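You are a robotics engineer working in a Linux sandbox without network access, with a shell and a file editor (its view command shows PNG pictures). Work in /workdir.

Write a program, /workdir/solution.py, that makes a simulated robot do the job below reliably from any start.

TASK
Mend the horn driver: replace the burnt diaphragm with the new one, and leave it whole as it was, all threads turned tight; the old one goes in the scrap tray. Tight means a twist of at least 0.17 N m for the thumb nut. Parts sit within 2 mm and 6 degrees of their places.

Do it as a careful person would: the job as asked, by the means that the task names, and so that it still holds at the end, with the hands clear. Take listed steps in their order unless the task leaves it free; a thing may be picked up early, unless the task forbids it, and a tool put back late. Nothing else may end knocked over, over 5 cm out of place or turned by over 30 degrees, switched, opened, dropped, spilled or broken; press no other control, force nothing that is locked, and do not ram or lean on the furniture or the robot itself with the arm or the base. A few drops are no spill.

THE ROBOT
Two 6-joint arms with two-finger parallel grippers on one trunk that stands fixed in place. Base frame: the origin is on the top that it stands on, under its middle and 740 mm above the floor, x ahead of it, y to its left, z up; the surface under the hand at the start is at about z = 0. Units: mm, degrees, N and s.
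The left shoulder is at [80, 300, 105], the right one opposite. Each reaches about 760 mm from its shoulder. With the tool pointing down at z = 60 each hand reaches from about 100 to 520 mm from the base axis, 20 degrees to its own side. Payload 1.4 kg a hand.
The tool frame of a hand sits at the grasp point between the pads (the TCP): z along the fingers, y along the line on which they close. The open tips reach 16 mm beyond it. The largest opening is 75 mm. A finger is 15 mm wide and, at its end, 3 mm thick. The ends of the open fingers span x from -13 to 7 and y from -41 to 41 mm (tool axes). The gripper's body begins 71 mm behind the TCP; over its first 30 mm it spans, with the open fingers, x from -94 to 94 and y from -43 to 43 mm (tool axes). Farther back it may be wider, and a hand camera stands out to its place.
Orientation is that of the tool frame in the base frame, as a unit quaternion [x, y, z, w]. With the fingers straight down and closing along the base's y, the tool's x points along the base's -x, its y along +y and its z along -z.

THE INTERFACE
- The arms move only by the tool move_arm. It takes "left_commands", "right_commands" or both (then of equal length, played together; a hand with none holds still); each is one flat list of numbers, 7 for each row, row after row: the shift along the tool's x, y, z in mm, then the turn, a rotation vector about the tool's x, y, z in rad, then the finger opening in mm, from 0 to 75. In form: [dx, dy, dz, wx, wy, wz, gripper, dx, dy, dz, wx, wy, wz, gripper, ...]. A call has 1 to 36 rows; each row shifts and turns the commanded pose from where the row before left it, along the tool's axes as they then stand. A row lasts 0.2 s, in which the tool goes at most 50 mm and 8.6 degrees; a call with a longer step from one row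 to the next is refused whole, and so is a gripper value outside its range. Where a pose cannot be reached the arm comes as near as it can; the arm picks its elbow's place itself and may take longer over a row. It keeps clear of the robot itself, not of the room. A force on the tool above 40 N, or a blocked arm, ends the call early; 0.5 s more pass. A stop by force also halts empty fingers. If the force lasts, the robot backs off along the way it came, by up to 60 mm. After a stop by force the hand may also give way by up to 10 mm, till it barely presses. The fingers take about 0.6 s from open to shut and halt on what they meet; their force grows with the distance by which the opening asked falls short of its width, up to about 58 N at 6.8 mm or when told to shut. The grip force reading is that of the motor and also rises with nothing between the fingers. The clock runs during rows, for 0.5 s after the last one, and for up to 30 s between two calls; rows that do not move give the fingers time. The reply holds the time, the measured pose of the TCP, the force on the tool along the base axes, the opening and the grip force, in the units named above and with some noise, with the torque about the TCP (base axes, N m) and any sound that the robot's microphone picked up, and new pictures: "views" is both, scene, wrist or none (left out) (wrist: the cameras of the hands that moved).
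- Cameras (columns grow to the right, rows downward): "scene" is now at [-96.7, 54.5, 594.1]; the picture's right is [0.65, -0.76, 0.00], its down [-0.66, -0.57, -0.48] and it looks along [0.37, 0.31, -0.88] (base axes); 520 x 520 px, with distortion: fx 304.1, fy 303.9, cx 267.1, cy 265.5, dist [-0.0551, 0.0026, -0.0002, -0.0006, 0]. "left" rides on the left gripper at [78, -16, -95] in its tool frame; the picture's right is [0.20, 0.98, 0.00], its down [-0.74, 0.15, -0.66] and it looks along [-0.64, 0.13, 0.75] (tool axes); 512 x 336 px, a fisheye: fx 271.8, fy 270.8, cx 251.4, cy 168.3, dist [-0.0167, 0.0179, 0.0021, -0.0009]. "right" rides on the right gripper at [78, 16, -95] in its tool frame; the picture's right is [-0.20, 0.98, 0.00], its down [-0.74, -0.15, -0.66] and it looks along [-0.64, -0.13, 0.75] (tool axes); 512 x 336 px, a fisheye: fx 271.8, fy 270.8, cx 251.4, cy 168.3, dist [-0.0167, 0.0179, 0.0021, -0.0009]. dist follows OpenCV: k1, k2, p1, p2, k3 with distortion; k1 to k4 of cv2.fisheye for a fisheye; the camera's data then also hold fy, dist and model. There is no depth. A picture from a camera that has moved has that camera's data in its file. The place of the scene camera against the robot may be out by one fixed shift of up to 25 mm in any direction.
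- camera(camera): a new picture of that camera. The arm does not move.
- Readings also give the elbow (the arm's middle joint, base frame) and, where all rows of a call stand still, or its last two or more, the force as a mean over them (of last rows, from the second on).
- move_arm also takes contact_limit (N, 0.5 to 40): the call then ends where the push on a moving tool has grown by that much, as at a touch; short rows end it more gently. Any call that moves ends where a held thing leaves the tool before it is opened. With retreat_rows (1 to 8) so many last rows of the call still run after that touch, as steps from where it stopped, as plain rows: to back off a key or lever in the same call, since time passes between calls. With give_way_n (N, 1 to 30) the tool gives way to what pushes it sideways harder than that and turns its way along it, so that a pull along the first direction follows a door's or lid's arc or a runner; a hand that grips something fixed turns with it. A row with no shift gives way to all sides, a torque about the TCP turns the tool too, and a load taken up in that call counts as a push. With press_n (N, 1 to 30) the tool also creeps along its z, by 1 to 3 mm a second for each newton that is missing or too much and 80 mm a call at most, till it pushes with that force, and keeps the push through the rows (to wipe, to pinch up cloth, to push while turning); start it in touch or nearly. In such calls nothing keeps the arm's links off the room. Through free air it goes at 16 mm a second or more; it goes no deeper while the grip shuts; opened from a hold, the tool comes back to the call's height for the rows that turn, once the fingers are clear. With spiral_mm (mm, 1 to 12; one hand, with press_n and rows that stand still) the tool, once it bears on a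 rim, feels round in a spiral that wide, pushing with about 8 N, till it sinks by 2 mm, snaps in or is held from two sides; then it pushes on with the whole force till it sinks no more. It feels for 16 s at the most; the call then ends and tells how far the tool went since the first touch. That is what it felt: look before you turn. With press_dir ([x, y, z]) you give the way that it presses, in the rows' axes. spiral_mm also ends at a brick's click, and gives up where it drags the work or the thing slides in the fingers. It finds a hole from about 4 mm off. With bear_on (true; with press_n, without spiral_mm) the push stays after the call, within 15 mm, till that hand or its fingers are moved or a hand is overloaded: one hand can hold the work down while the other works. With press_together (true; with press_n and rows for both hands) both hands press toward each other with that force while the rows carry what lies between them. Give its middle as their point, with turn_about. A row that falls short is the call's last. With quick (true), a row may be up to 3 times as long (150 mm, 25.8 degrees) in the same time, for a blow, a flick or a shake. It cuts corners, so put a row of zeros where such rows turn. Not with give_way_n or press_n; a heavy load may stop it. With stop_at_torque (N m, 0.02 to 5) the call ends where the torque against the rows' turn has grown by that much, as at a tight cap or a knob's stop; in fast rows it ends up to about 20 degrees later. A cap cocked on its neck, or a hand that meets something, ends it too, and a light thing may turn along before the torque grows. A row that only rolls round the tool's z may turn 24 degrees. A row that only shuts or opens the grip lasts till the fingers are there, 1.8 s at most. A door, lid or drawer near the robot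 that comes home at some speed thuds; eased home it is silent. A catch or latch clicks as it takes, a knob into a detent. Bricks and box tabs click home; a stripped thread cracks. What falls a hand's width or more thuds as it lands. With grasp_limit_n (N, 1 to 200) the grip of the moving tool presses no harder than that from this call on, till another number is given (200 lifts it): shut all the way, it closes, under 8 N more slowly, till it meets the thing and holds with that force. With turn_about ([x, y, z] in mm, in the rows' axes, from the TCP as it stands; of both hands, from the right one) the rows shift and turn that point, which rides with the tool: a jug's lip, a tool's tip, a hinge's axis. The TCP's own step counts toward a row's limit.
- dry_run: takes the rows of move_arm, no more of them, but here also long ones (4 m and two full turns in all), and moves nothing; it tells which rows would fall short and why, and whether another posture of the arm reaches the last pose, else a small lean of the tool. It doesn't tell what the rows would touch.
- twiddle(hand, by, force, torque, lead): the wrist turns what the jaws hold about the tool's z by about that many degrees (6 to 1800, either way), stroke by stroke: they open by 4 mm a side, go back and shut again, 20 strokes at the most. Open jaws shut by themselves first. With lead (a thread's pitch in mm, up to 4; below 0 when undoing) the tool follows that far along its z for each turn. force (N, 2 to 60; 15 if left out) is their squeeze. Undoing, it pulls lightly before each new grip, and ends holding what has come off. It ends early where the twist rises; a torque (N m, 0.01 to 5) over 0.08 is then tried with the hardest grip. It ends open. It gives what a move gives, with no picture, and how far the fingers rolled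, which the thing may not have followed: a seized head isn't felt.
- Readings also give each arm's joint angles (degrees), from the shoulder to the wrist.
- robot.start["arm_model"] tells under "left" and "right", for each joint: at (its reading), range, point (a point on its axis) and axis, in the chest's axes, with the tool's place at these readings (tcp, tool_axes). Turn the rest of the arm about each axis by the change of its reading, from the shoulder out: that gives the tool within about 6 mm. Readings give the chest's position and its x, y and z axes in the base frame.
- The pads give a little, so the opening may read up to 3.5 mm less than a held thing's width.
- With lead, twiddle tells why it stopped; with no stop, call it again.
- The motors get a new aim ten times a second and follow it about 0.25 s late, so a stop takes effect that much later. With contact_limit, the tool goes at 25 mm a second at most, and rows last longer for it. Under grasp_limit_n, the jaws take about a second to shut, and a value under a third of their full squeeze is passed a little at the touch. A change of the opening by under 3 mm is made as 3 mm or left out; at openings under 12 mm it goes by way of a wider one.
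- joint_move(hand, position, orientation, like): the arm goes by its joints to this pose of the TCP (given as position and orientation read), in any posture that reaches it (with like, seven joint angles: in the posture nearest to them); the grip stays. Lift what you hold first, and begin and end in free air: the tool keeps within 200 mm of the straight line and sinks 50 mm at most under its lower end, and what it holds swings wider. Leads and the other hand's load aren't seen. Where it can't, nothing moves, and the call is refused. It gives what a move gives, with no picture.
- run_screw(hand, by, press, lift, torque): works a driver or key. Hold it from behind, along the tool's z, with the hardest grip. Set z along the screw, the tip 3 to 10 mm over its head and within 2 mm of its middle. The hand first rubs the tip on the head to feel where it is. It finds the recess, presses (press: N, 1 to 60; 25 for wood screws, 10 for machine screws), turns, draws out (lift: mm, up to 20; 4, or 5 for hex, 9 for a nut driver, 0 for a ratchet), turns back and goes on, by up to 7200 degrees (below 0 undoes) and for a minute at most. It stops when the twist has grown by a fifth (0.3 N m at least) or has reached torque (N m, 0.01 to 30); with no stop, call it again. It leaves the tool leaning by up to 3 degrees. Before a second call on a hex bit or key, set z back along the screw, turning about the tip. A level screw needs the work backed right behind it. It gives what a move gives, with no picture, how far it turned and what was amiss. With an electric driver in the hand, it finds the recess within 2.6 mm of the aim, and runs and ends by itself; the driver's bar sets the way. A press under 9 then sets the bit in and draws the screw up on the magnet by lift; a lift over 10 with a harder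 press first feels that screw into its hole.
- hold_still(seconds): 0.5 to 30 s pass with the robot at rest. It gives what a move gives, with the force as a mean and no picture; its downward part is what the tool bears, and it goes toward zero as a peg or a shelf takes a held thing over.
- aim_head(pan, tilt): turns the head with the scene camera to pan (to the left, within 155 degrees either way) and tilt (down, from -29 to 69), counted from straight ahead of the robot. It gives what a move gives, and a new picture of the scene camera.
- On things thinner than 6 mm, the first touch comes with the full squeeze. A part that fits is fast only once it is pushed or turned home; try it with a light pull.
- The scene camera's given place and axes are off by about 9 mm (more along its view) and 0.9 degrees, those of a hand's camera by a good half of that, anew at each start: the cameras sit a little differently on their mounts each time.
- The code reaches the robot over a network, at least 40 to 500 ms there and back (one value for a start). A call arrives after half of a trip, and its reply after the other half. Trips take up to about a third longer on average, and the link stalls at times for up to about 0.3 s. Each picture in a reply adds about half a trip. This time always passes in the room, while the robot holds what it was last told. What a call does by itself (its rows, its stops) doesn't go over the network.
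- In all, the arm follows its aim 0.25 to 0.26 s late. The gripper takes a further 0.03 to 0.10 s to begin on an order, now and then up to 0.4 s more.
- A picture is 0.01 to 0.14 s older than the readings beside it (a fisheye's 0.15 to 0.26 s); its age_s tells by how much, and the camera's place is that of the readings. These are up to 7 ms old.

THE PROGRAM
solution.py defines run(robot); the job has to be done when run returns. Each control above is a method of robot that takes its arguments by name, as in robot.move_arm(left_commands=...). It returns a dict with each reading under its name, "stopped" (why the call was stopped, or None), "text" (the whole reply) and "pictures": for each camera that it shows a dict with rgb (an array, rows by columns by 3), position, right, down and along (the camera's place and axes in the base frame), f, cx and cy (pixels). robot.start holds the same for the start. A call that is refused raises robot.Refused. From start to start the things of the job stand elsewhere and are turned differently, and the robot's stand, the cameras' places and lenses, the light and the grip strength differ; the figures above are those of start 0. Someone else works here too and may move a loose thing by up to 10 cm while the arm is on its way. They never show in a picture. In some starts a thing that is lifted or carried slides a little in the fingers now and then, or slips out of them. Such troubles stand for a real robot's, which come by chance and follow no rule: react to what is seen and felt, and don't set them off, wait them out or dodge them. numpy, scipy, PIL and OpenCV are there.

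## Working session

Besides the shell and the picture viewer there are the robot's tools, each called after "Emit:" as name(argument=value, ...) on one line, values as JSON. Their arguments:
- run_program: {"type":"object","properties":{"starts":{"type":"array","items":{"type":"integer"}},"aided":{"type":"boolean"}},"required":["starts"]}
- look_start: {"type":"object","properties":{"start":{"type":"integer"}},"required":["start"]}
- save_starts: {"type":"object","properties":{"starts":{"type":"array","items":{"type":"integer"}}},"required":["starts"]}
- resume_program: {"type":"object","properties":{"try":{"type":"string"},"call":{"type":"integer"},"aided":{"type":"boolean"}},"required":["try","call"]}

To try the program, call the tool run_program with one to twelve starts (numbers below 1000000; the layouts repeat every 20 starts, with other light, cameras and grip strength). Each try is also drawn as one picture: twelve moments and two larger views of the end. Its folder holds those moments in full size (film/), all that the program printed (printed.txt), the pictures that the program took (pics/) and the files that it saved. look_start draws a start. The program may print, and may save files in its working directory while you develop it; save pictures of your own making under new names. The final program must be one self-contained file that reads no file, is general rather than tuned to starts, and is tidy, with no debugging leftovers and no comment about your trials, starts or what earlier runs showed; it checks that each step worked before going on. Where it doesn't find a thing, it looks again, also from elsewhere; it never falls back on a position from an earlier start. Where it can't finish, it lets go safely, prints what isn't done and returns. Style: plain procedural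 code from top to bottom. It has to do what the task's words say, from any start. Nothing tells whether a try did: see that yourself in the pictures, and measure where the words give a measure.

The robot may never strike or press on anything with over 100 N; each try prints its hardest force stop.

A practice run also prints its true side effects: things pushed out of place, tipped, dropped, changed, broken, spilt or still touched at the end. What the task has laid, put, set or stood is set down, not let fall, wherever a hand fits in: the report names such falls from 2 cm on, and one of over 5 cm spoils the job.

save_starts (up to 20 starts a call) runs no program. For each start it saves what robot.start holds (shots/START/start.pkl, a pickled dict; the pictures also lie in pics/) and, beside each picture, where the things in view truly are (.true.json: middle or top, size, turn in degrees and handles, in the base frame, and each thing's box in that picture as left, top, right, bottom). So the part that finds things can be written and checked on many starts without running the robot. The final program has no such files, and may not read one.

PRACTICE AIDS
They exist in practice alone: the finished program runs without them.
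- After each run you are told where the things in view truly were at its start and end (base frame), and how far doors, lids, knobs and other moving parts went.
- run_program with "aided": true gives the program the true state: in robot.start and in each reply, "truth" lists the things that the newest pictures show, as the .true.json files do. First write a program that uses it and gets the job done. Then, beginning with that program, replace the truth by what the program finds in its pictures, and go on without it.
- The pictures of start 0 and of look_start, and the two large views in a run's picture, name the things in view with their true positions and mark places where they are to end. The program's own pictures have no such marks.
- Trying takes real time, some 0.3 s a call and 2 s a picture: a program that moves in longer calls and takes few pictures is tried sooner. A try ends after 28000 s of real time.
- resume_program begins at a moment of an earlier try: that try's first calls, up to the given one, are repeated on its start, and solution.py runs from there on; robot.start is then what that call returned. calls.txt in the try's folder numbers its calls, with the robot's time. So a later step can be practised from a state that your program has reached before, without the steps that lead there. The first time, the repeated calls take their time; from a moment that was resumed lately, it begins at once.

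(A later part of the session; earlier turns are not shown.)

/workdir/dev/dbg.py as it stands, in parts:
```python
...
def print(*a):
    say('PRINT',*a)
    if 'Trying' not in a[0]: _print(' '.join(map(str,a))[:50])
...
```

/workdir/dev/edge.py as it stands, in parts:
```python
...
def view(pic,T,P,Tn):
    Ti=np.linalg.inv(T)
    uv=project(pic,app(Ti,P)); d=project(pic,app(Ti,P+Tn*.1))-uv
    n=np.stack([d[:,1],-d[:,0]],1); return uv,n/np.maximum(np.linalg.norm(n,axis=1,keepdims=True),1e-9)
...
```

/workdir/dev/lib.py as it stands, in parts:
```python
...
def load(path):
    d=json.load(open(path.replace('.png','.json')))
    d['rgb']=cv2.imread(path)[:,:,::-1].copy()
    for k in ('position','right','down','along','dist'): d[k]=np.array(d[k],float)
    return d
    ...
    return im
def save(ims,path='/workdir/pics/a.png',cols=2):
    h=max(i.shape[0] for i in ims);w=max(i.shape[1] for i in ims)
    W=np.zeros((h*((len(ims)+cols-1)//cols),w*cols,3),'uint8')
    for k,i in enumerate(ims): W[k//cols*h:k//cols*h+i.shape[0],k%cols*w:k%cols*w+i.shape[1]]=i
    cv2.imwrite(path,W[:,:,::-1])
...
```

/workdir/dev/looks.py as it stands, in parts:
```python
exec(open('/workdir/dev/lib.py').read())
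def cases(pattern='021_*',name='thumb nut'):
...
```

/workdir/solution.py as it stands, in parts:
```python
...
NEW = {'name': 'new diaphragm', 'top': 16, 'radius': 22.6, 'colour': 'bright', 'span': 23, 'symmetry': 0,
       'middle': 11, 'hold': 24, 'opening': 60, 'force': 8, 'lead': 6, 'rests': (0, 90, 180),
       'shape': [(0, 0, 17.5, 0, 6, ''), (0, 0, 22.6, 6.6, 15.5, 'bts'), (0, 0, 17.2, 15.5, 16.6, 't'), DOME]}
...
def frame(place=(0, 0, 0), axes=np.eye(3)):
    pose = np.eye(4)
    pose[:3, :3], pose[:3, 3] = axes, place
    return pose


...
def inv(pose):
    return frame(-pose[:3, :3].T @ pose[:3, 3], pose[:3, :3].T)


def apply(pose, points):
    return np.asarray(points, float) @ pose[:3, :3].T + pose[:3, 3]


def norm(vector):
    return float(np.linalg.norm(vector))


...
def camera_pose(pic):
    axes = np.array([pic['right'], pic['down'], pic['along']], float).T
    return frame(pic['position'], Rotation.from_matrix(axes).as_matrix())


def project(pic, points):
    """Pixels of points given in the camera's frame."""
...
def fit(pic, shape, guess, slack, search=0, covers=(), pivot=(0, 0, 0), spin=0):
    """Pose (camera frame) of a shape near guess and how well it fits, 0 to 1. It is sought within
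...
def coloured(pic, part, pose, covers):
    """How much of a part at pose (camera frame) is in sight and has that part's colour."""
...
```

Emit:
run_program(starts=[52,53,54,55,56,57,58,59,60,61,62,63])

```text
start 52: the program ran to its end; ended at 1061 s after 589 calls; force stops 0; side effects: none; picture: runs/029_start52/film.png
truly, at the start (base frame, mm): new diaphragm middle [229.0, 191.0, 27.0], turned -86.0 degrees; driver back cap middle [271.0, 305.0, 80.0], turned -90.0 degrees; thumb nut middle [229.0, 305.0, 86.0], turned -90.0 degrees; thumb nut middle [313.0, 257.0, 86.0], turned -90.0 degrees; thumb nut middle [313.0, 353.0, 86.0], turned -90.0 degrees; scrap tray inside top [255.0, 460.0, 20.0], turned -90.0 degrees; yellow patch lead middle [370.0, -300.0, 3.0]; horn driver magnet middle [285.0, 305.0, 49.0], turned -90.0 degrees; yellow patch plug middle [413.0, -194.0, 7.0], turned 0.0 degrees; driver board middle [315.0, 210.0, 12.0], turned -90.0 degrees; yellow patch plug middle [327.0, -194.0, 7.0], turned 0.0 degrees; blue patch plug middle [288.0, -194.0, 7.0], turned 0.0 degrees; blue patch lead middle [245.0, -300.0, 3.0]; scrap tray middle [255.0, 460.0, 29.0], turned -90.0 degrees; blue patch plug middle [202.0, -194.0, 7.0], turned 0.0 degrees; driver leaflet middle [579.0, 526.0, 133.0], turned -88.0 degrees
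truly, at the end (base frame, mm): driver back cap middle [271.0, 305.0, 79.0], turned -90.0 degrees; thumb nut middle [229.0, 305.0, 86.0], turned -69.0 degrees; thumb nut middle [313.0, 256.0, 86.0], turned 30.0 degrees; thumb nut middle [313.0, 353.0, 86.0], turned 37.0 degrees; burnt diaphragm middle [256.0, 457.0, 31.0], turned -90.0 degrees; scrap tray inside top [255.0, 460.0, 20.0], turned -90.0 degrees; yellow patch lead middle [370.0, -300.0, 3.0]; horn driver magnet middle [285.0, 305.0, 49.0], turned -90.0 degrees; yellow patch plug middle [413.0, -194.0, 7.0], turned 0.0 degrees; yellow patch plug middle [327.0, -194.0, 7.0], turned 0.0 degrees; driver board middle [315.0, 210.0, 12.0], turned -90.0 degrees; blue patch plug middle [288.0, -194.0, 7.0], turned 0.0 degrees; blue patch lead middle [245.0, -300.0, 3.0]; blue patch plug middle [202.0, -194.0, 7.0], turned 0.0 degrees; scrap tray middle [255.0, 460.0, 29.0], turned -90.0 degrees; driver leaflet middle [579.0, 526.0, 133.0], turned -88.0 degrees
The horn driver is mended.

start 53: the program ran to its end; ended at 1072 s after 623 calls; force stops 0; side effects: none; picture: runs/029_start53/film.png
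truly, at the start (base frame, mm): new diaphragm middle [289.0, -183.0, 28.0], turned 157.0 degrees; driver back cap middle [271.0, 105.0, 80.0], turned -90.0 degrees; thumb nut middle [229.0, 105.0, 86.0], turned -90.0 degrees; thumb nut middle [313.0, 57.0, 86.0], turned -90.0 degrees; thumb nut middle [313.0, 153.0, 86.0], turned -90.0 degrees; scrap tray inside top [255.0, 260.0, 20.0], turned -90.0 degrees; yellow patch plug middle [413.0, -394.0, 7.0], turned 0.0 degrees; green patch plug middle [413.0, 414.0, 7.0], turned 180.0 degrees; yellow patch plug middle [327.0, -394.0, 7.0], turned 0.0 degrees; scrap tray middle [255.0, 260.0, 29.0], turned -90.0 degrees; green patch plug middle [327.0, 414.0, 7.0], turned -180.0 degrees; driver leaflet middle [584.0, 266.0, 133.0], turned -95.0 degrees; blue patch plug middle [288.0, -394.0, 7.0], turned 0.0 degrees; red patch plug middle [288.0, 414.0, 7.0], turned 180.0 degrees; horn driver magnet middle [285.0, 105.0, 49.0], turned -90.0 degrees; yellow patch lead middle [370.0, -500.0, 3.0]
truly, at the end (base frame, mm): driver back cap middle [270.0, 106.0, 79.0], turned -90.0 degrees; thumb nut middle [229.0, 105.0, 86.0], turned 35.0 degrees; thumb nut middle [313.0, 57.0, 86.0], turned 20.0 degrees; thumb nut middle [313.0, 154.0, 86.0], turned 38.0 degrees; burnt diaphragm middle [259.0, 261.0, 31.0], turned -46.0 degrees; scrap tray inside top [255.0, 260.0, 20.0], turned -90.0 degrees; yellow patch plug middle [413.0, -394.0, 7.0], turned 0.0 degrees; yellow patch plug middle [327.0, -394.0, 7.0], turned 0.0 degrees; green patch plug middle [413.0, 414.0, 7.0], turned 180.0 degrees; driver leaflet middle [584.0, 266.0, 133.0], turned -95.0 degrees; scrap tray middle [255.0, 260.0, 29.0], turned -90.0 degrees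; green patch plug middle [327.0, 414.0, 7.0], turned -180.0 degrees; blue patch plug middle [288.0, -394.0, 7.0], turned 0.0 degrees; red patch plug middle [288.0, 414.0, 7.0], turned 180.0 degrees; horn driver magnet middle [285.0, 105.0, 49.0], turned -90.0 degrees; yellow patch lead middle [370.0, -500.0, 3.0]
The horn driver is mended.

start 54: the program ran to its end; ended at 1410 s after 842 calls; force stops 0; side effects: none; picture: runs/029_start54/film.png
truly, at the start (base frame, mm): new diaphragm middle [296.0, -203.0, 27.0], turned 119.0 degrees; driver back cap middle [271.0, 105.0, 80.0], turned -90.0 degrees; thumb nut middle [229.0, 105.0, 86.0], turned -90.0 degrees; thumb nut middle [313.0, 57.0, 86.0], turned -90.0 degrees; thumb nut middle [313.0, 153.0, 86.0], turned -90.0 degrees; scrap tray inside top [255.0, 260.0, 20.0], turned -90.0 degrees; yellow patch plug middle [413.0, -394.0, 7.0], turned 0.0 degrees; green patch plug middle [413.0, 414.0, 7.0], turned 180.0 degrees; scrap tray middle [255.0, 260.0, 29.0], turned -90.0 degrees; yellow patch plug middle [327.0, -394.0, 7.0], turned 0.0 degrees; green patch plug middle [327.0, 414.0, 7.0], turned -180.0 degrees; blue patch plug middle [288.0, -394.0, 7.0], turned 0.0 degrees; driver leaflet middle [597.0, 291.0, 133.0], turned -91.0 degrees; red patch plug middle [288.0, 414.0, 7.0], turned 180.0 degrees; horn driver magnet middle [285.0, 105.0, 49.0], turned -90.0 degrees; yellow patch lead middle [370.0, -500.0, 3.0]
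truly, at the end (base frame, mm): driver back cap middle [271.0, 105.0, 79.0], turned -90.0 degrees; thumb nut middle [229.0, 105.0, 86.0], turned -3.0 degrees; thumb nut middle [314.0, 56.0, 86.0], turned 111.0 degrees; thumb nut middle [313.0, 153.0, 86.0], turned -132.0 degrees; burnt diaphragm middle [261.0, 261.0, 31.0], turned -46.0 degrees; scrap tray inside top [255.0, 260.0, 20.0], turned -90.0 degrees; yellow patch plug middle [413.0, -394.0, 7.0], turned 0.0 degrees; green patch plug middle [413.0, 414.0, 7.0], turned 180.0 degrees; yellow patch plug middle [327.0, -394.0, 7.0], turned 0.0 degrees; green patch plug middle [327.0, 414.0, 7.0], turned -180.0 degrees; scrap tray middle [255.0, 260.0, 29.0], turned -90.0 degrees; blue patch plug middle [288.0, -394.0, 7.0], turned 0.0 degrees; driver leaflet middle [597.0, 291.0, 133.0], turned -91.0 degrees; red patch plug middle [288.0, 414.0, 7.0], turned 180.0 degrees; yellow patch lead middle [370.0, -500.0, 3.0]; green patch lead middle [370.0, 520.0, 3.0]
Trying again: the thumb nut slipped out of the fingers
Trying again: a thumb nut does not catch its thread
The horn driver is mended.

start 55: the program ran to its end; ended at 1351 s after 770 calls; force stops 0; side effects: none; picture: runs/029_start55/film.png
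truly, at the start (base frame, mm): new diaphragm middle [291.0, -157.0, 27.0], turned -99.0 degrees; driver back cap middle [271.0, 105.0, 80.0], turned -90.0 degrees; thumb nut middle [229.0, 105.0, 86.0], turned -90.0 degrees; thumb nut middle [313.0, 57.0, 86.0], turned -90.0 degrees; thumb nut middle [313.0, 153.0, 86.0], turned -90.0 degrees; scrap tray inside top [255.0, 260.0, 20.0], turned -90.0 degrees; yellow patch plug middle [413.0, -394.0, 7.0], turned 0.0 degrees; green patch plug middle [413.0, 414.0, 7.0], turned 180.0 degrees; yellow patch plug middle [327.0, -394.0, 7.0], turned 0.0 degrees; scrap tray middle [255.0, 260.0, 29.0], turned -90.0 degrees; driver leaflet middle [581.0, 283.0, 133.0], turned -94.0 degrees; green patch plug middle [327.0, 414.0, 7.0], turned -180.0 degrees; blue patch plug middle [288.0, -394.0, 7.0], turned 0.0 degrees; red patch plug middle [288.0, 414.0, 7.0], turned 180.0 degrees; horn driver magnet middle [285.0, 105.0, 49.0], turned -90.0 degrees; yellow patch lead middle [370.0, -500.0, 3.0]
truly, at the end (base frame, mm): driver back cap middle [270.0, 105.0, 79.0], turned -90.0 degrees; thumb nut middle [229.0, 105.0, 86.0], turned -163.0 degrees; thumb nut middle [313.0, 56.0, 86.0], turned 81.0 degrees; thumb nut middle [313.0, 153.0, 86.0], turned 23.0 degrees; burnt diaphragm middle [259.0, 261.0, 31.0], turned -44.0 degrees; scrap tray inside top [255.0, 260.0, 20.0], turned -90.0 degrees; yellow patch plug middle [413.0, -394.0, 7.0], turned 0.0 degrees; scrap tray middle [255.0, 260.0, 29.0], turned -90.0 degrees; yellow patch plug middle [327.0, -394.0, 7.0], turned 0.0 degrees; green patch plug middle [413.0, 414.0, 7.0], turned 180.0 degrees; driver leaflet middle [581.0, 283.0, 133.0], turned -94.0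 degrees; green patch plug middle [327.0, 414.0, 7.0], turned -180.0 degrees; blue patch plug middle [288.0, -394.0, 7.0], turned 0.0 degrees; red patch plug middle [288.0, 414.0, 7.0], turned 180.0 degrees; horn driver magnet middle [285.0, 105.0, 49.0], turned -90.0 degrees; yellow patch lead middle [370.0, -500.0, 3.0]
Trying again: the thumb nut is not where it was
The horn driver is mended.

start 56: the program ran to its end; ended at 937 s after 556 calls; force stops 0; side effects: none; picture: runs/029_start56/film.png
truly, at the start (base frame, mm): new diaphragm middle [192.0, 117.0, 27.0], turned 95.0 degrees; driver back cap middle [271.0, 305.0, 80.0], turned -90.0 degrees; thumb nut middle [229.0, 305.0, 86.0], turned -90.0 degrees; thumb nut middle [313.0, 257.0, 86.0], turned -90.0 degrees; thumb nut middle [313.0, 353.0, 86.0], turned -90.0 degrees; scrap tray inside top [255.0, 460.0, 20.0], turned -90.0 degrees; yellow patch lead middle [370.0, -300.0, 3.0]; horn driver magnet middle [285.0, 305.0, 49.0], turned -90.0 degrees; yellow patch plug middle [413.0, -194.0, 7.0], turned 0.0 degrees; driver board middle [315.0, 210.0, 12.0], turned -90.0 degrees; yellow patch plug middle [327.0, -194.0, 7.0], turned 0.0 degrees; blue patch plug middle [288.0, -194.0, 7.0], turned 0.0 degrees; blue patch lead middle [245.0, -300.0, 3.0]; scrap tray middle [255.0, 460.0, 29.0], turned -90.0 degrees; blue patch plug middle [202.0, -194.0, 7.0], turned 0.0 degrees; driver leaflet middle [594.0, 475.0, 133.0], turned -88.0 degrees
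truly, at the end (base frame, mm): driver back cap middle [272.0, 306.0, 79.0], turned -91.0 degrees; thumb nut middle [229.0, 306.0, 86.0], turned 30.0 degrees; thumb nut middle [313.0, 257.0, 86.0], turned 25.0 degrees; thumb nut middle [313.0, 354.0, 86.0], turned 96.0 degrees; burnt diaphragm middle [258.0, 458.0, 31.0], turned -89.0 degrees; scrap tray inside top [255.0, 460.0, 20.0], turned -90.0 degrees; yellow patch lead middle [370.0, -300.0, 3.0]; horn driver magnet middle [285.0, 305.0, 49.0], turned -90.0 degrees; yellow patch plug middle [413.0, -194.0, 7.0], turned 0.0 degrees; yellow patch plug middle [327.0, -194.0, 7.0], turned 0.0 degrees; driver board middle [315.0, 210.0, 12.0], turned -90.0 degrees; blue patch plug middle [288.0, -194.0, 7.0], turned 0.0 degrees; blue patch lead middle [245.0, -300.0, 3.0]; blue patch plug middle [202.0, -194.0, 7.0], turned 0.0 degrees; scrap tray middle [255.0, 460.0, 29.0], turned -90.0 degrees; driver leaflet middle [594.0, 475.0, 133.0], turned -88.0 degrees
The horn driver is mended.

start 57: the program ran to its end; ended at 1230 s after 821 calls; force stops 0; side effects: none; picture: runs/029_start57/film.png
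truly, at the start (base frame, mm): new diaphragm middle [318.0, 89.0, 27.0], turned -85.0 degrees; driver back cap middle [271.0, 305.0, 80.0], turned -90.0 degrees; thumb nut middle [229.0, 305.0, 86.0], turned -90.0 degrees; thumb nut middle [313.0, 257.0, 86.0], turned -90.0 degrees; thumb nut middle [313.0, 353.0, 86.0], turned -90.0 degrees; scrap tray inside top [255.0, 460.0, 20.0], turned -90.0 degrees; yellow patch lead middle [370.0, -300.0, 3.0]; horn driver magnet middle [285.0, 305.0, 49.0], turned -90.0 degrees; yellow patch plug middle [413.0, -194.0, 7.0], turned 0.0 degrees; yellow patch plug middle [327.0, -194.0, 7.0], turned 0.0 degrees; driver board middle [315.0, 210.0, 12.0], turned -90.0 degrees; blue patch plug middle [288.0, -194.0, 7.0], turned 0.0 degrees; blue patch lead middle [245.0, -300.0, 3.0]; scrap tray middle [255.0, 460.0, 29.0], turned -90.0 degrees; blue patch plug middle [202.0, -194.0, 7.0], turned 0.0 degrees; driver leaflet middle [583.0, 493.0, 133.0], turned -90.0 degrees
truly, at the end (base frame, mm): driver back cap middle [270.0, 305.0, 79.0], turned -90.0 degrees; thumb nut middle [229.0, 305.0, 86.0], turned 31.0 degrees; thumb nut middle [313.0, 256.0, 86.0], turned 14.0 degrees; thumb nut middle [313.0, 353.0, 86.0], turned 171.0 degrees; burnt diaphragm middle [260.0, 459.0, 31.0], turned -72.0 degrees; scrap tray inside top [255.0, 460.0, 20.0], turned -90.0 degrees; yellow patch lead middle [370.0, -300.0, 3.0]; horn driver magnet middle [285.0, 305.0, 49.0], turned -90.0 degrees; yellow patch plug middle [413.0, -194.0, 7.0], turned 0.0 degrees; yellow patch plug middle [327.0, -194.0, 7.0], turned 0.0 degrees; driver board middle [315.0, 210.0, 12.0], turned -90.0 degrees; blue patch plug middle [288.0, -194.0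, 7.0], turned 0.0 degrees; blue patch lead middle [245.0, -300.0, 3.0]; blue patch plug middle [202.0, -194.0, 7.0], turned 0.0 degrees; scrap tray middle [255.0, 460.0, 29.0], turned -90.0 degrees; driver leaflet middle [583.0, 493.0, 133.0], turned -90.0 degrees
Trying again: the burnt diaphragm slipped out of the fingers
Trying again: the back cap slipped out of the fingers
Trying again: the thumb nut is not where it was
Trying again: the thumb nut slipped out of the fingers
Trying again: the thumb nut slipped out of the fingers
The horn driver is mended.

start 58: the program ran to its end; ended at 1025 s after 563 calls; force stops 0; side effects: none; picture: runs/029_start58/film.png
truly, at the start (base frame, mm): new diaphragm middle [234.0, 84.0, 27.0], turned -177.0 degrees; driver back cap middle [271.0, 305.0, 80.0], turned -90.0 degrees; thumb nut middle [229.0, 305.0, 86.0], turned -90.0 degrees; thumb nut middle [313.0, 257.0, 86.0], turned -90.0 degrees; thumb nut middle [313.0, 353.0, 86.0], turned -90.0 degrees; scrap tray inside top [255.0, 460.0, 20.0], turned -90.0 degrees; yellow patch lead middle [370.0, -300.0, 3.0]; horn driver magnet middle [285.0, 305.0, 49.0], turned -90.0 degrees; yellow patch plug middle [413.0, -194.0, 7.0], turned 0.0 degrees; driver board middle [315.0, 210.0, 12.0], turned -90.0 degrees; yellow patch plug middle [327.0, -194.0, 7.0], turned 0.0 degrees; blue patch plug middle [288.0, -194.0, 7.0], turned 0.0 degrees; blue patch lead middle [245.0, -300.0, 3.0]; scrap tray middle [255.0, 460.0, 29.0], turned -90.0 degrees; blue patch plug middle [202.0, -194.0, 7.0], turned 0.0 degrees; driver leaflet middle [586.0, 550.0, 133.0], turned -93.0 degrees
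truly, at the end (base frame, mm): driver back cap middle [271.0, 305.0, 79.0], turned -91.0 degrees; thumb nut middle [229.0, 305.0, 86.0], turned 27.0 degrees; thumb nut middle [313.0, 256.0, 86.0], turned 28.0 degrees; thumb nut middle [313.0, 353.0, 86.0], turned 18.0 degrees; burnt diaphragm middle [257.0, 457.0, 31.0], turned -90.0 degrees; scrap tray inside top [255.0, 460.0, 20.0], turned -90.0 degrees; yellow patch lead middle [370.0, -300.0, 3.0]; horn driver magnet middle [285.0, 305.0, 49.0], turned -90.0 degrees; yellow patch plug middle [413.0, -194.0, 7.0], turned 0.0 degrees; yellow patch plug middle [327.0, -194.0, 7.0], turned 0.0 degrees; driver board middle [315.0, 210.0, 12.0], turned -90.0 degrees; blue patch plug middle [288.0, -194.0, 7.0], turned 0.0 degrees; blue patch lead middle [245.0, -300.0, 3.0]; blue patch plug middle [202.0, -194.0, 7.0], turned 0.0 degrees; scrap tray middle [255.0, 460.0, 29.0], turned -90.0 degrees; driver leaflet middle [586.0, 550.0, 133.0], turned -93.0 degrees
The horn driver is mended.

start 59: the program ran to its end; ended at 1034 s after 552 calls; force stops 0; side effects: none; picture: runs/029_start59/film.png
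truly, at the start (base frame, mm): new diaphragm middle [200.0, 180.0, 27.0], turned 24.0 degrees; driver back cap middle [271.0, 305.0, 80.0], turned -90.0 degrees; thumb nut middle [229.0, 305.0, 86.0], turned -90.0 degrees; thumb nut middle [313.0, 257.0, 86.0], turned -90.0 degrees; thumb nut middle [313.0, 353.0, 86.0], turned -90.0 degrees; scrap tray inside top [255.0, 460.0, 20.0], turned -90.0 degrees; yellow patch lead middle [370.0, -300.0, 3.0]; horn driver magnet middle [285.0, 305.0, 49.0], turned -90.0 degrees; yellow patch plug middle [413.0, -194.0, 7.0], turned 0.0 degrees; driver board middle [315.0, 210.0, 12.0], turned -90.0 degrees; yellow patch plug middle [327.0, -194.0, 7.0], turned 0.0 degrees; blue patch plug middle [288.0, -194.0, 7.0], turned 0.0 degrees; blue patch lead middle [245.0, -300.0, 3.0]; scrap tray middle [255.0, 460.0, 29.0], turned -90.0 degrees; blue patch plug middle [202.0, -194.0, 7.0], turned 0.0 degrees; driver leaflet middle [587.0, 469.0, 133.0], turned -95.0 degrees
truly, at the end (base frame, mm): driver back cap middle [270.0, 305.0, 79.0], turned -91.0 degrees; thumb nut middle [229.0, 305.0, 86.0], turned 30.0 degrees; thumb nut middle [313.0, 256.0, 86.0], turned 20.0 degrees; thumb nut middle [313.0, 353.0, 86.0], turned 35.0 degrees; burnt diaphragm middle [257.0, 457.0, 31.0], turned -90.0 degrees; scrap tray inside top [255.0, 460.0, 20.0], turned -90.0 degrees; yellow patch lead middle [370.0, -300.0, 3.0]; horn driver magnet middle [285.0, 305.0, 49.0], turned -90.0 degrees; yellow patch plug middle [413.0, -194.0, 7.0], turned 0.0 degrees; yellow patch plug middle [327.0, -194.0, 7.0], turned 0.0 degrees; driver board middle [315.0, 210.0, 12.0], turned -90.0 degrees; blue patch plug middle [288.0, -194.0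, 7.0], turned 0.0 degrees; blue patch lead middle [245.0, -300.0, 3.0]; blue patch plug middle [202.0, -194.0, 7.0], turned 0.0 degrees; scrap tray middle [255.0, 460.0, 29.0], turned -90.0 degrees; driver leaflet middle [587.0, 469.0, 133.0], turned -95.0 degrees
The horn driver is mended.

start 60: the program ran to its end; ended at 952 s after 573 calls; force stops 0; side effects: none; picture: runs/029_start60/film.png
truly, at the start (base frame, mm): new diaphragm middle [170.0, 98.0, 18.0], turned 153.0 degrees; driver back cap middle [271.0, 305.0, 80.0], turned -90.0 degrees; thumb nut middle [229.0, 305.0, 86.0], turned -90.0 degrees; thumb nut middle [313.0, 257.0, 86.0], turned -90.0 degrees; thumb nut middle [313.0, 353.0, 86.0], turned -90.0 degrees; scrap tray inside top [255.0, 460.0, 20.0], turned -90.0 degrees; yellow patch lead middle [370.0, -300.0, 3.0]; horn driver magnet middle [285.0, 305.0, 49.0], turned -90.0 degrees; yellow patch plug middle [413.0, -194.0, 7.0], turned 0.0 degrees; driver board middle [315.0, 210.0, 12.0], turned -90.0 degrees; yellow patch plug middle [327.0, -194.0, 7.0], turned 0.0 degrees; blue patch plug middle [288.0, -194.0, 7.0], turned 0.0 degrees; blue patch lead middle [245.0, -300.0, 3.0]; scrap tray middle [255.0, 460.0, 29.0], turned -90.0 degrees; blue patch plug middle [202.0, -194.0, 7.0], turned 0.0 degrees; driver leaflet middle [587.0, 500.0, 133.0], turned -87.0 degrees
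truly, at the end (base frame, mm): driver back cap middle [271.0, 305.0, 79.0], turned -90.0 degrees; thumb nut middle [229.0, 305.0, 86.0], turned 121.0 degrees; thumb nut middle [313.0, 256.0, 86.0], turned 32.0 degrees; thumb nut middle [313.0, 353.0, 86.0], turned 99.0 degrees; burnt diaphragm middle [259.0, 460.0, 31.0], turned -90.0 degrees; scrap tray inside top [255.0, 460.0, 20.0], turned -90.0 degrees; yellow patch lead middle [370.0, -300.0, 3.0]; horn driver magnet middle [285.0, 305.0, 49.0], turned -90.0 degrees; yellow patch plug middle [413.0, -194.0, 7.0], turned 0.0 degrees; yellow patch plug middle [327.0, -194.0, 7.0], turned 0.0 degrees; driver board middle [315.0, 210.0, 12.0], turned -90.0 degrees; blue patch plug middle [288.0, -194.0, 7.0], turned 0.0 degrees; blue patch lead middle [245.0, -300.0, 3.0]; blue patch plug middle [202.0, -194.0, 7.0], turned 0.0 degrees; scrap tray middle [255.0, 460.0, 29.0], turned -90.0 degrees; driver leaflet middle [587.0, 500.0, 133.0], turned -87.0 degrees
The horn driver is mended.

start 61: the program ran to its end; ended at 946 s after 648 calls; force stops 0; side effects: none; picture: runs/029_start61/film.png
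truly, at the start (base frame, mm): new diaphragm middle [193.0, -156.0, 27.0], turned -21.0 degrees; driver back cap middle [271.0, 105.0, 80.0], turned -90.0 degrees; thumb nut middle [229.0, 105.0, 86.0], turned -90.0 degrees; thumb nut middle [313.0, 57.0, 86.0], turned -90.0 degrees; thumb nut middle [313.0, 153.0, 86.0], turned -90.0 degrees; scrap tray inside top [255.0, 260.0, 20.0], turned -90.0 degrees; yellow patch plug middle [413.0, -394.0, 7.0], turned 0.0 degrees; green patch plug middle [413.0, 414.0, 7.0], turned 180.0 degrees; yellow patch plug middle [327.0, -394.0, 7.0], turned 0.0 degrees; scrap tray middle [255.0, 260.0, 29.0], turned -90.0 degrees; driver leaflet middle [584.0, 318.0, 133.0], turned -88.0 degrees; green patch plug middle [327.0, 414.0, 7.0], turned -180.0 degrees; blue patch plug middle [288.0, -394.0, 7.0], turned 0.0 degrees; red patch plug middle [288.0, 414.0, 7.0], turned 180.0 degrees; horn driver magnet middle [285.0, 105.0, 49.0], turned -90.0 degrees; yellow patch lead middle [370.0, -500.0, 3.0]
truly, at the end (base frame, mm): driver back cap middle [270.0, 106.0, 79.0], turned -90.0 degrees; thumb nut middle [229.0, 105.0, 86.0], turned 16.0 degrees; thumb nut middle [313.0, 57.0, 86.0], turned 24.0 degrees; thumb nut middle [313.0, 154.0, 86.0], turned 98.0 degrees; burnt diaphragm middle [259.0, 259.0, 31.0], turned -45.0 degrees; scrap tray inside top [255.0, 260.0, 20.0], turned -90.0 degrees; yellow patch plug middle [413.0, -394.0, 7.0], turned 0.0 degrees; scrap tray middle [255.0, 260.0, 29.0], turned -90.0 degrees; yellow patch plug middle [327.0, -394.0, 7.0], turned 0.0 degrees; green patch plug middle [413.0, 414.0, 7.0], turned 180.0 degrees; driver leaflet middle [584.0, 318.0, 133.0], turned -88.0 degrees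; green patch plug middle [327.0, 414.0, 7.0], turned -180.0 degrees; blue patch plug middle [288.0, -394.0, 7.0], turned 0.0 degrees; red patch plug middle [288.0, 414.0, 7.0], turned 180.0 degrees; horn driver magnet middle [285.0, 105.0, 49.0], turned -90.0 degrees; yellow patch lead middle [370.0, -500.0, 3.0]
The horn driver is mended.

start 62: the program ran to its end; ended at 998 s after 639 calls; force stops 0; side effects: none; picture: runs/029_start62/film.png
truly, at the start (base frame, mm): new diaphragm middle [290.0, -211.0, 27.0], turned 120.0 degrees; driver back cap middle [271.0, 105.0, 80.0], turned -90.0 degrees; thumb nut middle [229.0, 105.0, 86.0], turned -90.0 degrees; thumb nut middle [313.0, 57.0, 86.0], turned -90.0 degrees; thumb nut middle [313.0, 153.0, 86.0], turned -90.0 degrees; scrap tray inside top [255.0, 260.0, 20.0], turned -90.0 degrees; yellow patch plug middle [413.0, -394.0, 7.0], turned 0.0 degrees; green patch plug middle [413.0, 414.0, 7.0], turned 180.0 degrees; scrap tray middle [255.0, 260.0, 29.0], turned -90.0 degrees; yellow patch plug middle [327.0, -394.0, 7.0], turned 0.0 degrees; driver leaflet middle [571.0, 351.0, 133.0], turned -89.0 degrees; green patch plug middle [327.0, 414.0, 7.0], turned -180.0 degrees; blue patch plug middle [288.0, -394.0, 7.0], turned 0.0 degrees; red patch plug middle [288.0, 414.0, 7.0], turned 180.0 degrees; horn driver magnet middle [285.0, 105.0, 49.0], turned -90.0 degrees; yellow patch lead middle [370.0, -500.0, 3.0]
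truly, at the end (base frame, mm): driver back cap middle [271.0, 105.0, 79.0], turned -89.0 degrees; thumb nut middle [229.0, 105.0, 86.0], turned 18.0 degrees; thumb nut middle [313.0, 57.0, 86.0], turned 25.0 degrees; thumb nut middle [313.0, 154.0, 86.0], turned 26.0 degrees; burnt diaphragm middle [258.0, 259.0, 31.0], turned -45.0 degrees; scrap tray inside top [255.0, 260.0, 20.0], turned -90.0 degrees; yellow patch plug middle [413.0, -394.0, 7.0], turned 0.0 degrees; scrap tray middle [255.0, 260.0, 29.0], turned -90.0 degrees; green patch plug middle [413.0, 414.0, 7.0], turned 180.0 degrees; yellow patch plug middle [327.0, -394.0, 7.0], turned 0.0 degrees; driver leaflet middle [571.0, 351.0, 133.0], turned -89.0 degrees; green patch plug middle [327.0, 414.0, 7.0], turned -180.0 degrees; blue patch plug middle [288.0, -394.0, 7.0], turned 0.0 degrees; red patch plug middle [288.0, 414.0, 7.0], turned 180.0 degrees; horn driver magnet middle [285.0, 105.0, 49.0], turned -90.0 degrees; yellow patch lead middle [370.0, -500.0, 3.0]
The horn driver is mended.

start 63: the program ran to its end; ended at 1164 s after 780 calls; force stops 0; side effects: none; picture: runs/029_start63/film.png
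truly, at the start (base frame, mm): new diaphragm middle [288.0, -214.0, 27.0], turned -30.0 degrees; driver back cap middle [271.0, 105.0, 80.0], turned -90.0 degrees; thumb nut middle [229.0, 105.0, 86.0], turned -90.0 degrees; thumb nut middle [313.0, 57.0, 86.0], turned -90.0 degrees; thumb nut middle [313.0, 153.0, 86.0], turned -90.0 degrees; scrap tray inside top [255.0, 260.0, 20.0], turned -90.0 degrees; yellow patch plug middle [413.0, -394.0, 7.0], turned 0.0 degrees; green patch plug middle [413.0, 414.0, 7.0], turned 180.0 degrees; yellow patch plug middle [327.0, -394.0, 7.0], turned 0.0 degrees; scrap tray middle [255.0, 260.0, 29.0], turned -90.0 degrees; green patch plug middle [327.0, 414.0, 7.0], turned -180.0 degrees; driver leaflet middle [585.0, 263.0, 133.0], turned -85.0 degrees; blue patch plug middle [288.0, -394.0, 7.0], turned 0.0 degrees; red patch plug middle [288.0, 414.0, 7.0], turned 180.0 degrees; horn driver magnet middle [285.0, 105.0, 49.0], turned -90.0 degrees; yellow patch lead middle [370.0, -500.0, 3.0]
truly, at the end (base frame, mm): driver back cap middle [272.0, 105.0, 79.0], turned -90.0 degrees; thumb nut middle [229.0, 105.0, 86.0], turned -112.0 degrees; thumb nut middle [313.0, 56.0, 86.0], turned 16.0 degrees; thumb nut middle [313.0, 153.0, 86.0], turned 29.0 degrees; burnt diaphragm middle [259.0, 260.0, 31.0], turned -46.0 degrees; scrap tray inside top [255.0, 260.0, 20.0], turned -90.0 degrees; yellow patch plug middle [413.0, -394.0, 7.0], turned 0.0 degrees; yellow patch plug middle [327.0, -394.0, 7.0], turned 0.0 degrees; driver leaflet middle [585.0, 263.0, 133.0], turned -85.0 degrees; scrap tray middle [255.0, 260.0, 29.0], turned -90.0 degrees; green patch plug middle [413.0, 414.0, 7.0], turned 180.0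 degrees; blue patch plug middle [288.0, -394.0, 7.0], turned 0.0 degrees; green patch plug middle [327.0, 414.0, 7.0], turned -180.0 degrees; red patch plug middle [288.0, 414.0, 7.0], turned 180.0 degrees; horn driver magnet middle [285.0, 105.0, 49.0], turned -90.0 degrees; yellow patch lead middle [370.0, -500.0, 3.0]
Trying again: the new diaphragm is not where it was
Trying again: the thumb nut slipped out of the fingers
The horn driver is mended.
```

```bash
cd /workdir; ls runs/029_start57 runs/029_start57/film; ls runs/029_start57/pics | head -5; ls runs/029_start57/pics | wc -l; tail -45 runs/029_start57/calls.txt | cut -c1-260
```

```text
runs/029_start57:
calls.txt
film
film.png
pics
printed.txt
solution.py

runs/029_start57/film:
00_0s.png
01_43s.png
02_81s.png
03_132s.png
04_189s.png
05_302s.png
06_417s.png
07_601s.png
08_709s.png
09_872s.png
10_1021s.png
11_1230s.png
000_left.json
000_left.png
000_right.json
000_right.png
000_scene.json
386
777 1184.3 s move_arm
778 1185.1 s move_arm
779 1185.9 s move_arm
780 1186.7 s move_arm
781 1188.0 s move_arm
782 1189.2 s move_arm
783 1191.6 s move_arm
784 1192.5 s move_arm
785 1193.6 s move_arm
786 1194.4 s move_arm
787 1195.2 s move_arm
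788 1196.9 s move_arm
789 1197.7 s move_arm
790 1198.5 s move_arm
791 1199.4 s move_arm
792 1200.2 s move_arm
793 1201.0 s move_arm
794 1201.9 s move_arm
795 1203.1 s move_arm
796 1203.9 s move_arm
797 1204.7 s move_arm
798 1205.5 s move_arm
799 1206.3 s move_arm
800 1207.2 s move_arm
801 1208.4 s move_arm
802 1209.6 s move_arm
803 1211.4 s move_arm
804 1212.2 s move_arm
805 1213.4 s move_arm
806 1214.2 s move_arm
807 1216.1 s move_arm
808 1216.9 s move_arm
809 1217.8 s move_arm
810 1218.6 s move_arm
811 1219.4 s move_arm
812 1220.2 s move_arm
813 1221.5 s move_arm
814 1222.3 s move_arm
815 1223.1 s move_arm
816 1223.9 s move_arm
817 1224.8 s move_arm
818 1225.6 s move_arm
819 1226.8 s move_arm
820 1227.9 s move_arm
821 1229.3 s move_arm
```

View /workdir/runs/029_start57/film.png

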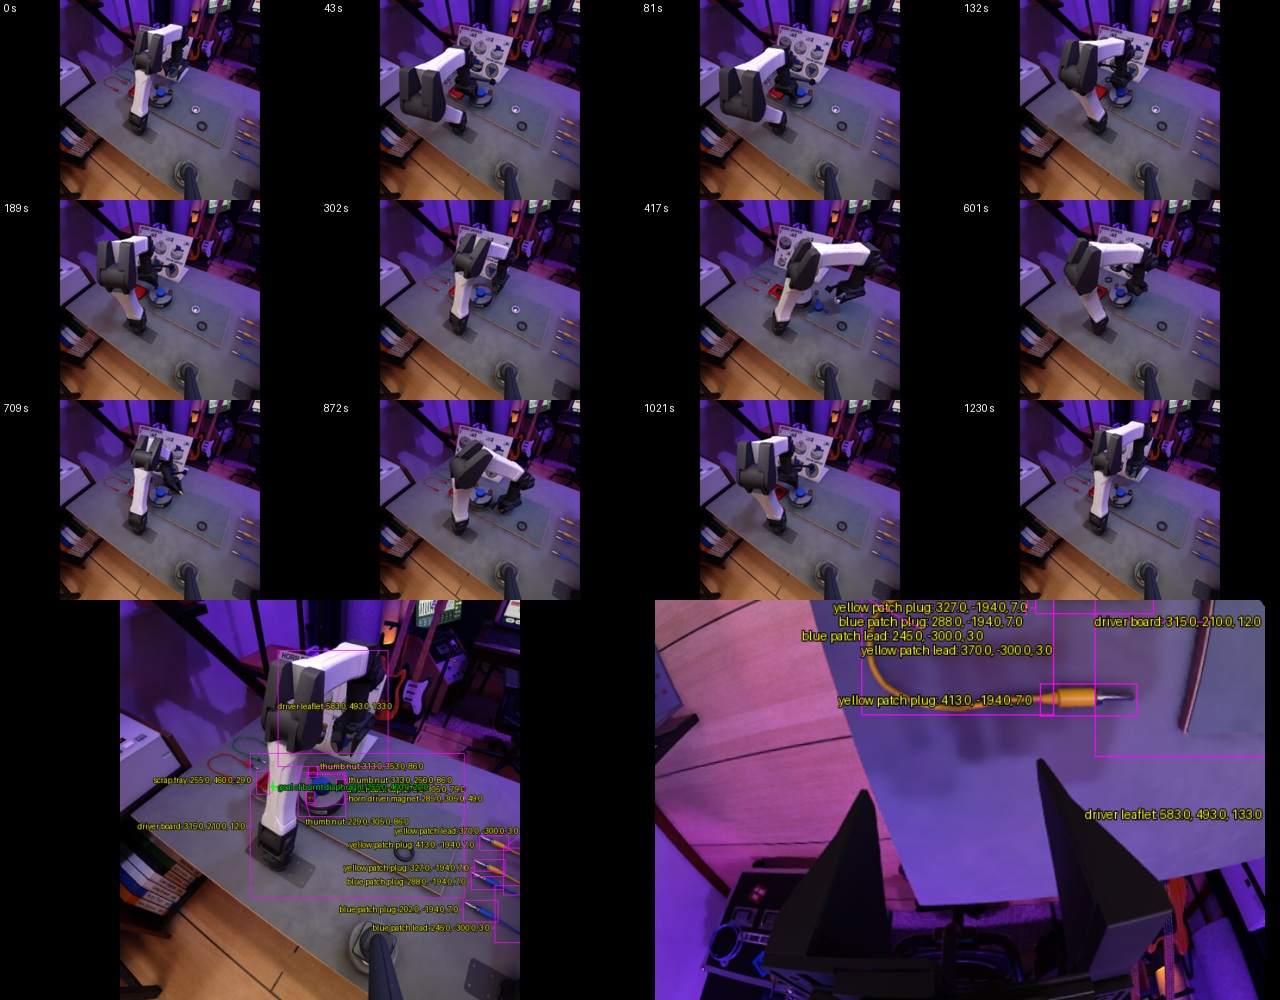

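```bash
cd /workdir && cat > /tmp/m5.py <<'E'
exec(open('/workdir/dev/lib.py').read())
tiles=[]
for d in sorted(glob.glob('/workdir/runs/%s_*'%sys.argv[1])):
    s=int(d.split('start')[1]);y=305 if s%20 in (0,4,5,7,9,10,12,16,17,18,19) else 105
    seat=frame([285,y,62]);best=None
    for f in sorted(glob.glob(d+'/pics/*_left.png'),reverse=True):
        pic=load(f);view=camera_pose(pic)
        if norm(view[:2,3]-seat[:2,3])>115 or view[2,3]>215: continue
        guess=inv(view)@seat
        px=project(pic,apply(guess,[0,0,16]))
        if not(100<px[0]<400 and 60<px[1]<260): continue
        pose,q=fit(pic,NEW['shape'],guess,[8,8,6,5,5,5],30,pivot=(0,0,16))
        if q>.8 and coloured(pic,NEW,pose,[])>.3 and coloured(pic,dict(NEW,colour='blue'),pose,[])<.3:
            best=f,pic,project(pic,apply(pose,[0,0,16]));break
    im=np.zeros((300,300,3),'uint8')
    if best:
        im=cv2.resize(cv2.getRectSubPix(best[1]['rgb'],(250,250),tuple(map(float,best[2]))),(300,300))
        cv2.putText(im,'%d: %s'%(s,os.path.basename(best[0])[:3]),(4,16),0,.55,(255,255,0),1)
    tiles.append(im)
while len(tiles)%4: tiles.append(tiles[0]*0)
cv2.imwrite('pics/a.png',np.vstack([np.hstack(tiles[i:i+4]) for i in range(0,len(tiles),4)])[...,::-1])
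E
time python3 /tmp/m5.py 029; grep -h "<twist_felt" runs/028_*/log.txt | python3 -c "
import sys,ast,numpy as np
v=[ast.literal_eval(l.split('->')[1].strip()) for l in sys.stdin if l.split()[2]=='14']
print(len(v),'final twists',np.round(sorted(np.mean(x[-2:]) for x in v),2))"; cmp solution.py runs/029_start57/solution.py && echo same
```

```text
32 final twists [0.01 0.02 0.28 0.28 0.28 0.28 0.28 0.29 0.29 0.29 0.29 0.3  0.3  0.3
 0.3  0.3  0.3  0.31 0.31 0.32 0.33 0.34 0.34 0.34 0.34 0.36 0.36 0.36
 0.36 0.37 0.38 0.39]
same
real	0m37.405s
user	0m34.185s
sys	0m2.123s
```

View /workdir/pics/a.png

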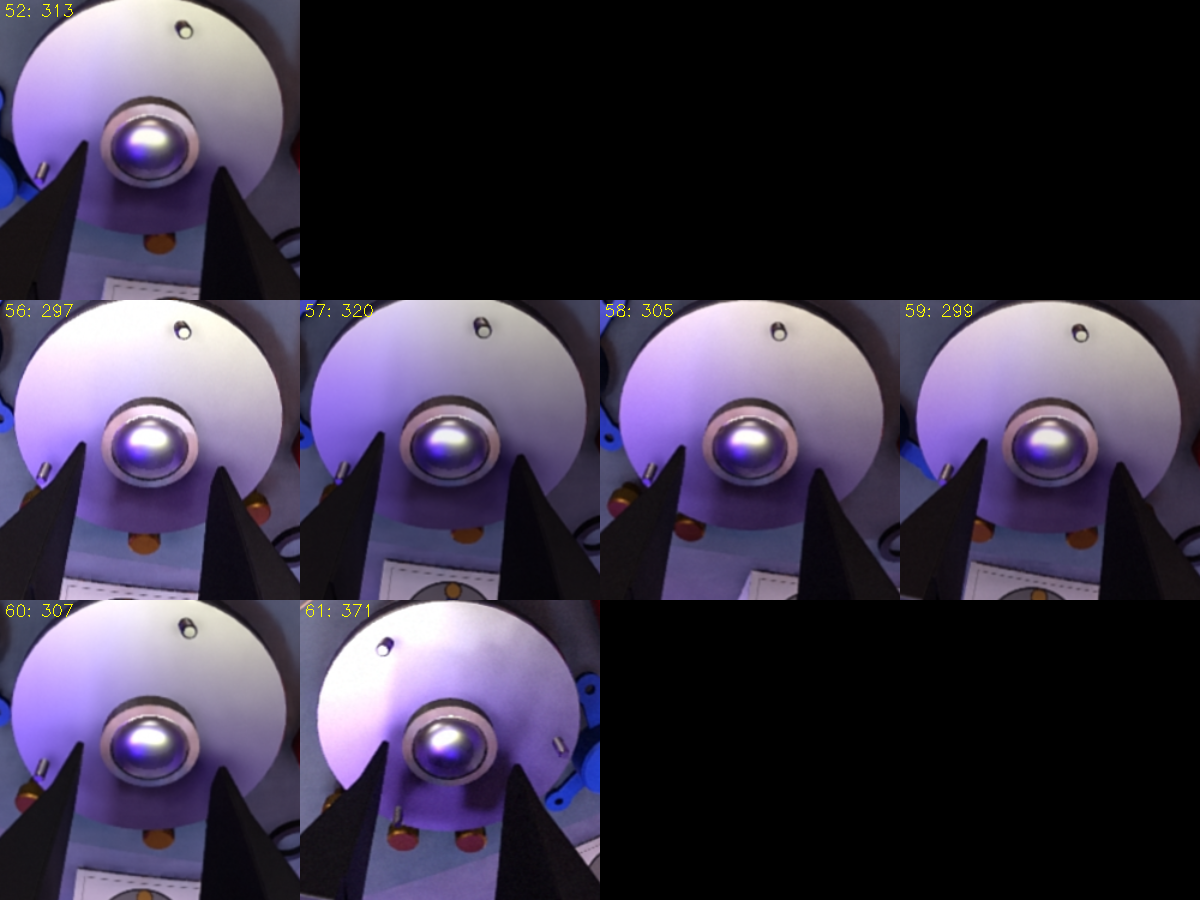

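```bash
cd /workdir && sed -i 's/if q>.8 and coloured(pic,NEW,pose,\[\])>.3 and coloured(pic,dict(NEW,colour=.blue.),pose,\[\])<.3:/if q>.62 and coloured(pic,NEW,pose,[])>.2 and coloured(pic,dict(NEW,colour="blue"),pose,[])<.3:/' /tmp/m5.py && python3 /tmp/m5.py 029; grep -h -E "<twist_felt|<tighten" $(grep -l -E "<twist_felt 14.*-> \[(-?0\.0[0-9]*, ){13}" runs/028_*/log.txt) | cut -c1-130
```

```text
[737] <twist_felt 4 -> [0.03, 0.04, 0.03, 0.06]
[743] <twist_felt 14 0.04 -> [0.1, 0.17, 0.19, 0.26, 0.33]
[744] <tighten thumb nut -> None
[758] <twist_felt 4 -> [0.04, 0.01, 0.02, 0.03]
[762] <twist_felt 14 0.02 -> [0.2, 0.23, 0.36]
[763] <tighten thumb nut -> None
[778] <twist_felt 4 -> [0.04, 0.0, 0.08, 0.03]
[793] <twist_felt 14 0.04 -> [0.0, 0.0, -0.03, -0.02, -0.01, -0.03, -0.04, -0.01, 0.01, 0.0, 0.0, -0.01, 0.01, 0.01]
[807] <twist_felt 4 -> [0.04, 0.05, 0.02, 0.02]
[810] <twist_felt 14 0.03 -> [0.32, 0.3]
[811] <tighten thumb nut -> None
[554] <twist_felt 4 -> [0.02, 0.04, -0.01, 0.01]
[557] <twist_felt 14 0.01 -> [0.27, 0.29]
[558] <tighten thumb nut -> None
[573] <twist_felt 4 -> [0.02, 0.01, 0.05, 0.04]
[588] <twist_felt 14 0.03 -> [0.04, 0.04, -0.02, 0.05, 0.02, 0.01, 0.05, 0.02, 0.01, 0.05, 0.05, 0.02, -0.0, 0.03]
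[602] <twist_felt 4 -> [-0.01, 0.03, 0.04, 0.03]
[607] <twist_felt 14 0.03 -> [0.13, 0.18, 0.3, 0.29]
[608] <tighten thumb nut -> None
[618] <twist_felt 4 -> [0.02, 0.0, 0.02, 0.02]
[624] <twist_felt 14 0.01 -> [0.2, 0.24, 0.22, 0.28, 0.38]
[625] <tighten thumb nut -> None
```

View /workdir/pics/a.png

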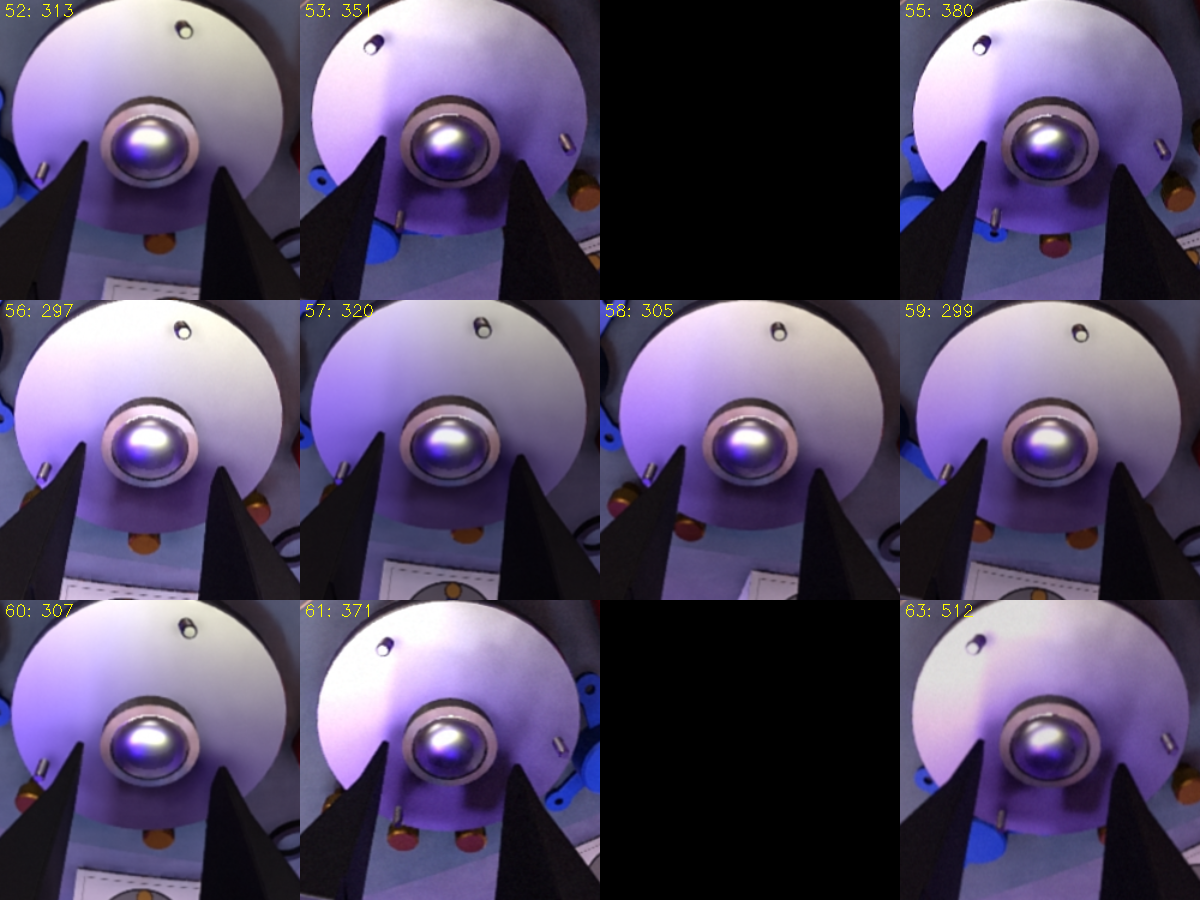

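```bash
cd /workdir && sed -i 's/if q>.62 and coloured(pic,NEW,pose,\[\])>.2 and/if q>.62 and coloured(pic,BURNT,pose,[])<.3 and/' /tmp/m5.py && python3 /tmp/m5.py 029; cp pics/a.png pics/seated_029.png
```

```text
(no output)
```

View /workdir/pics/seated_029.png

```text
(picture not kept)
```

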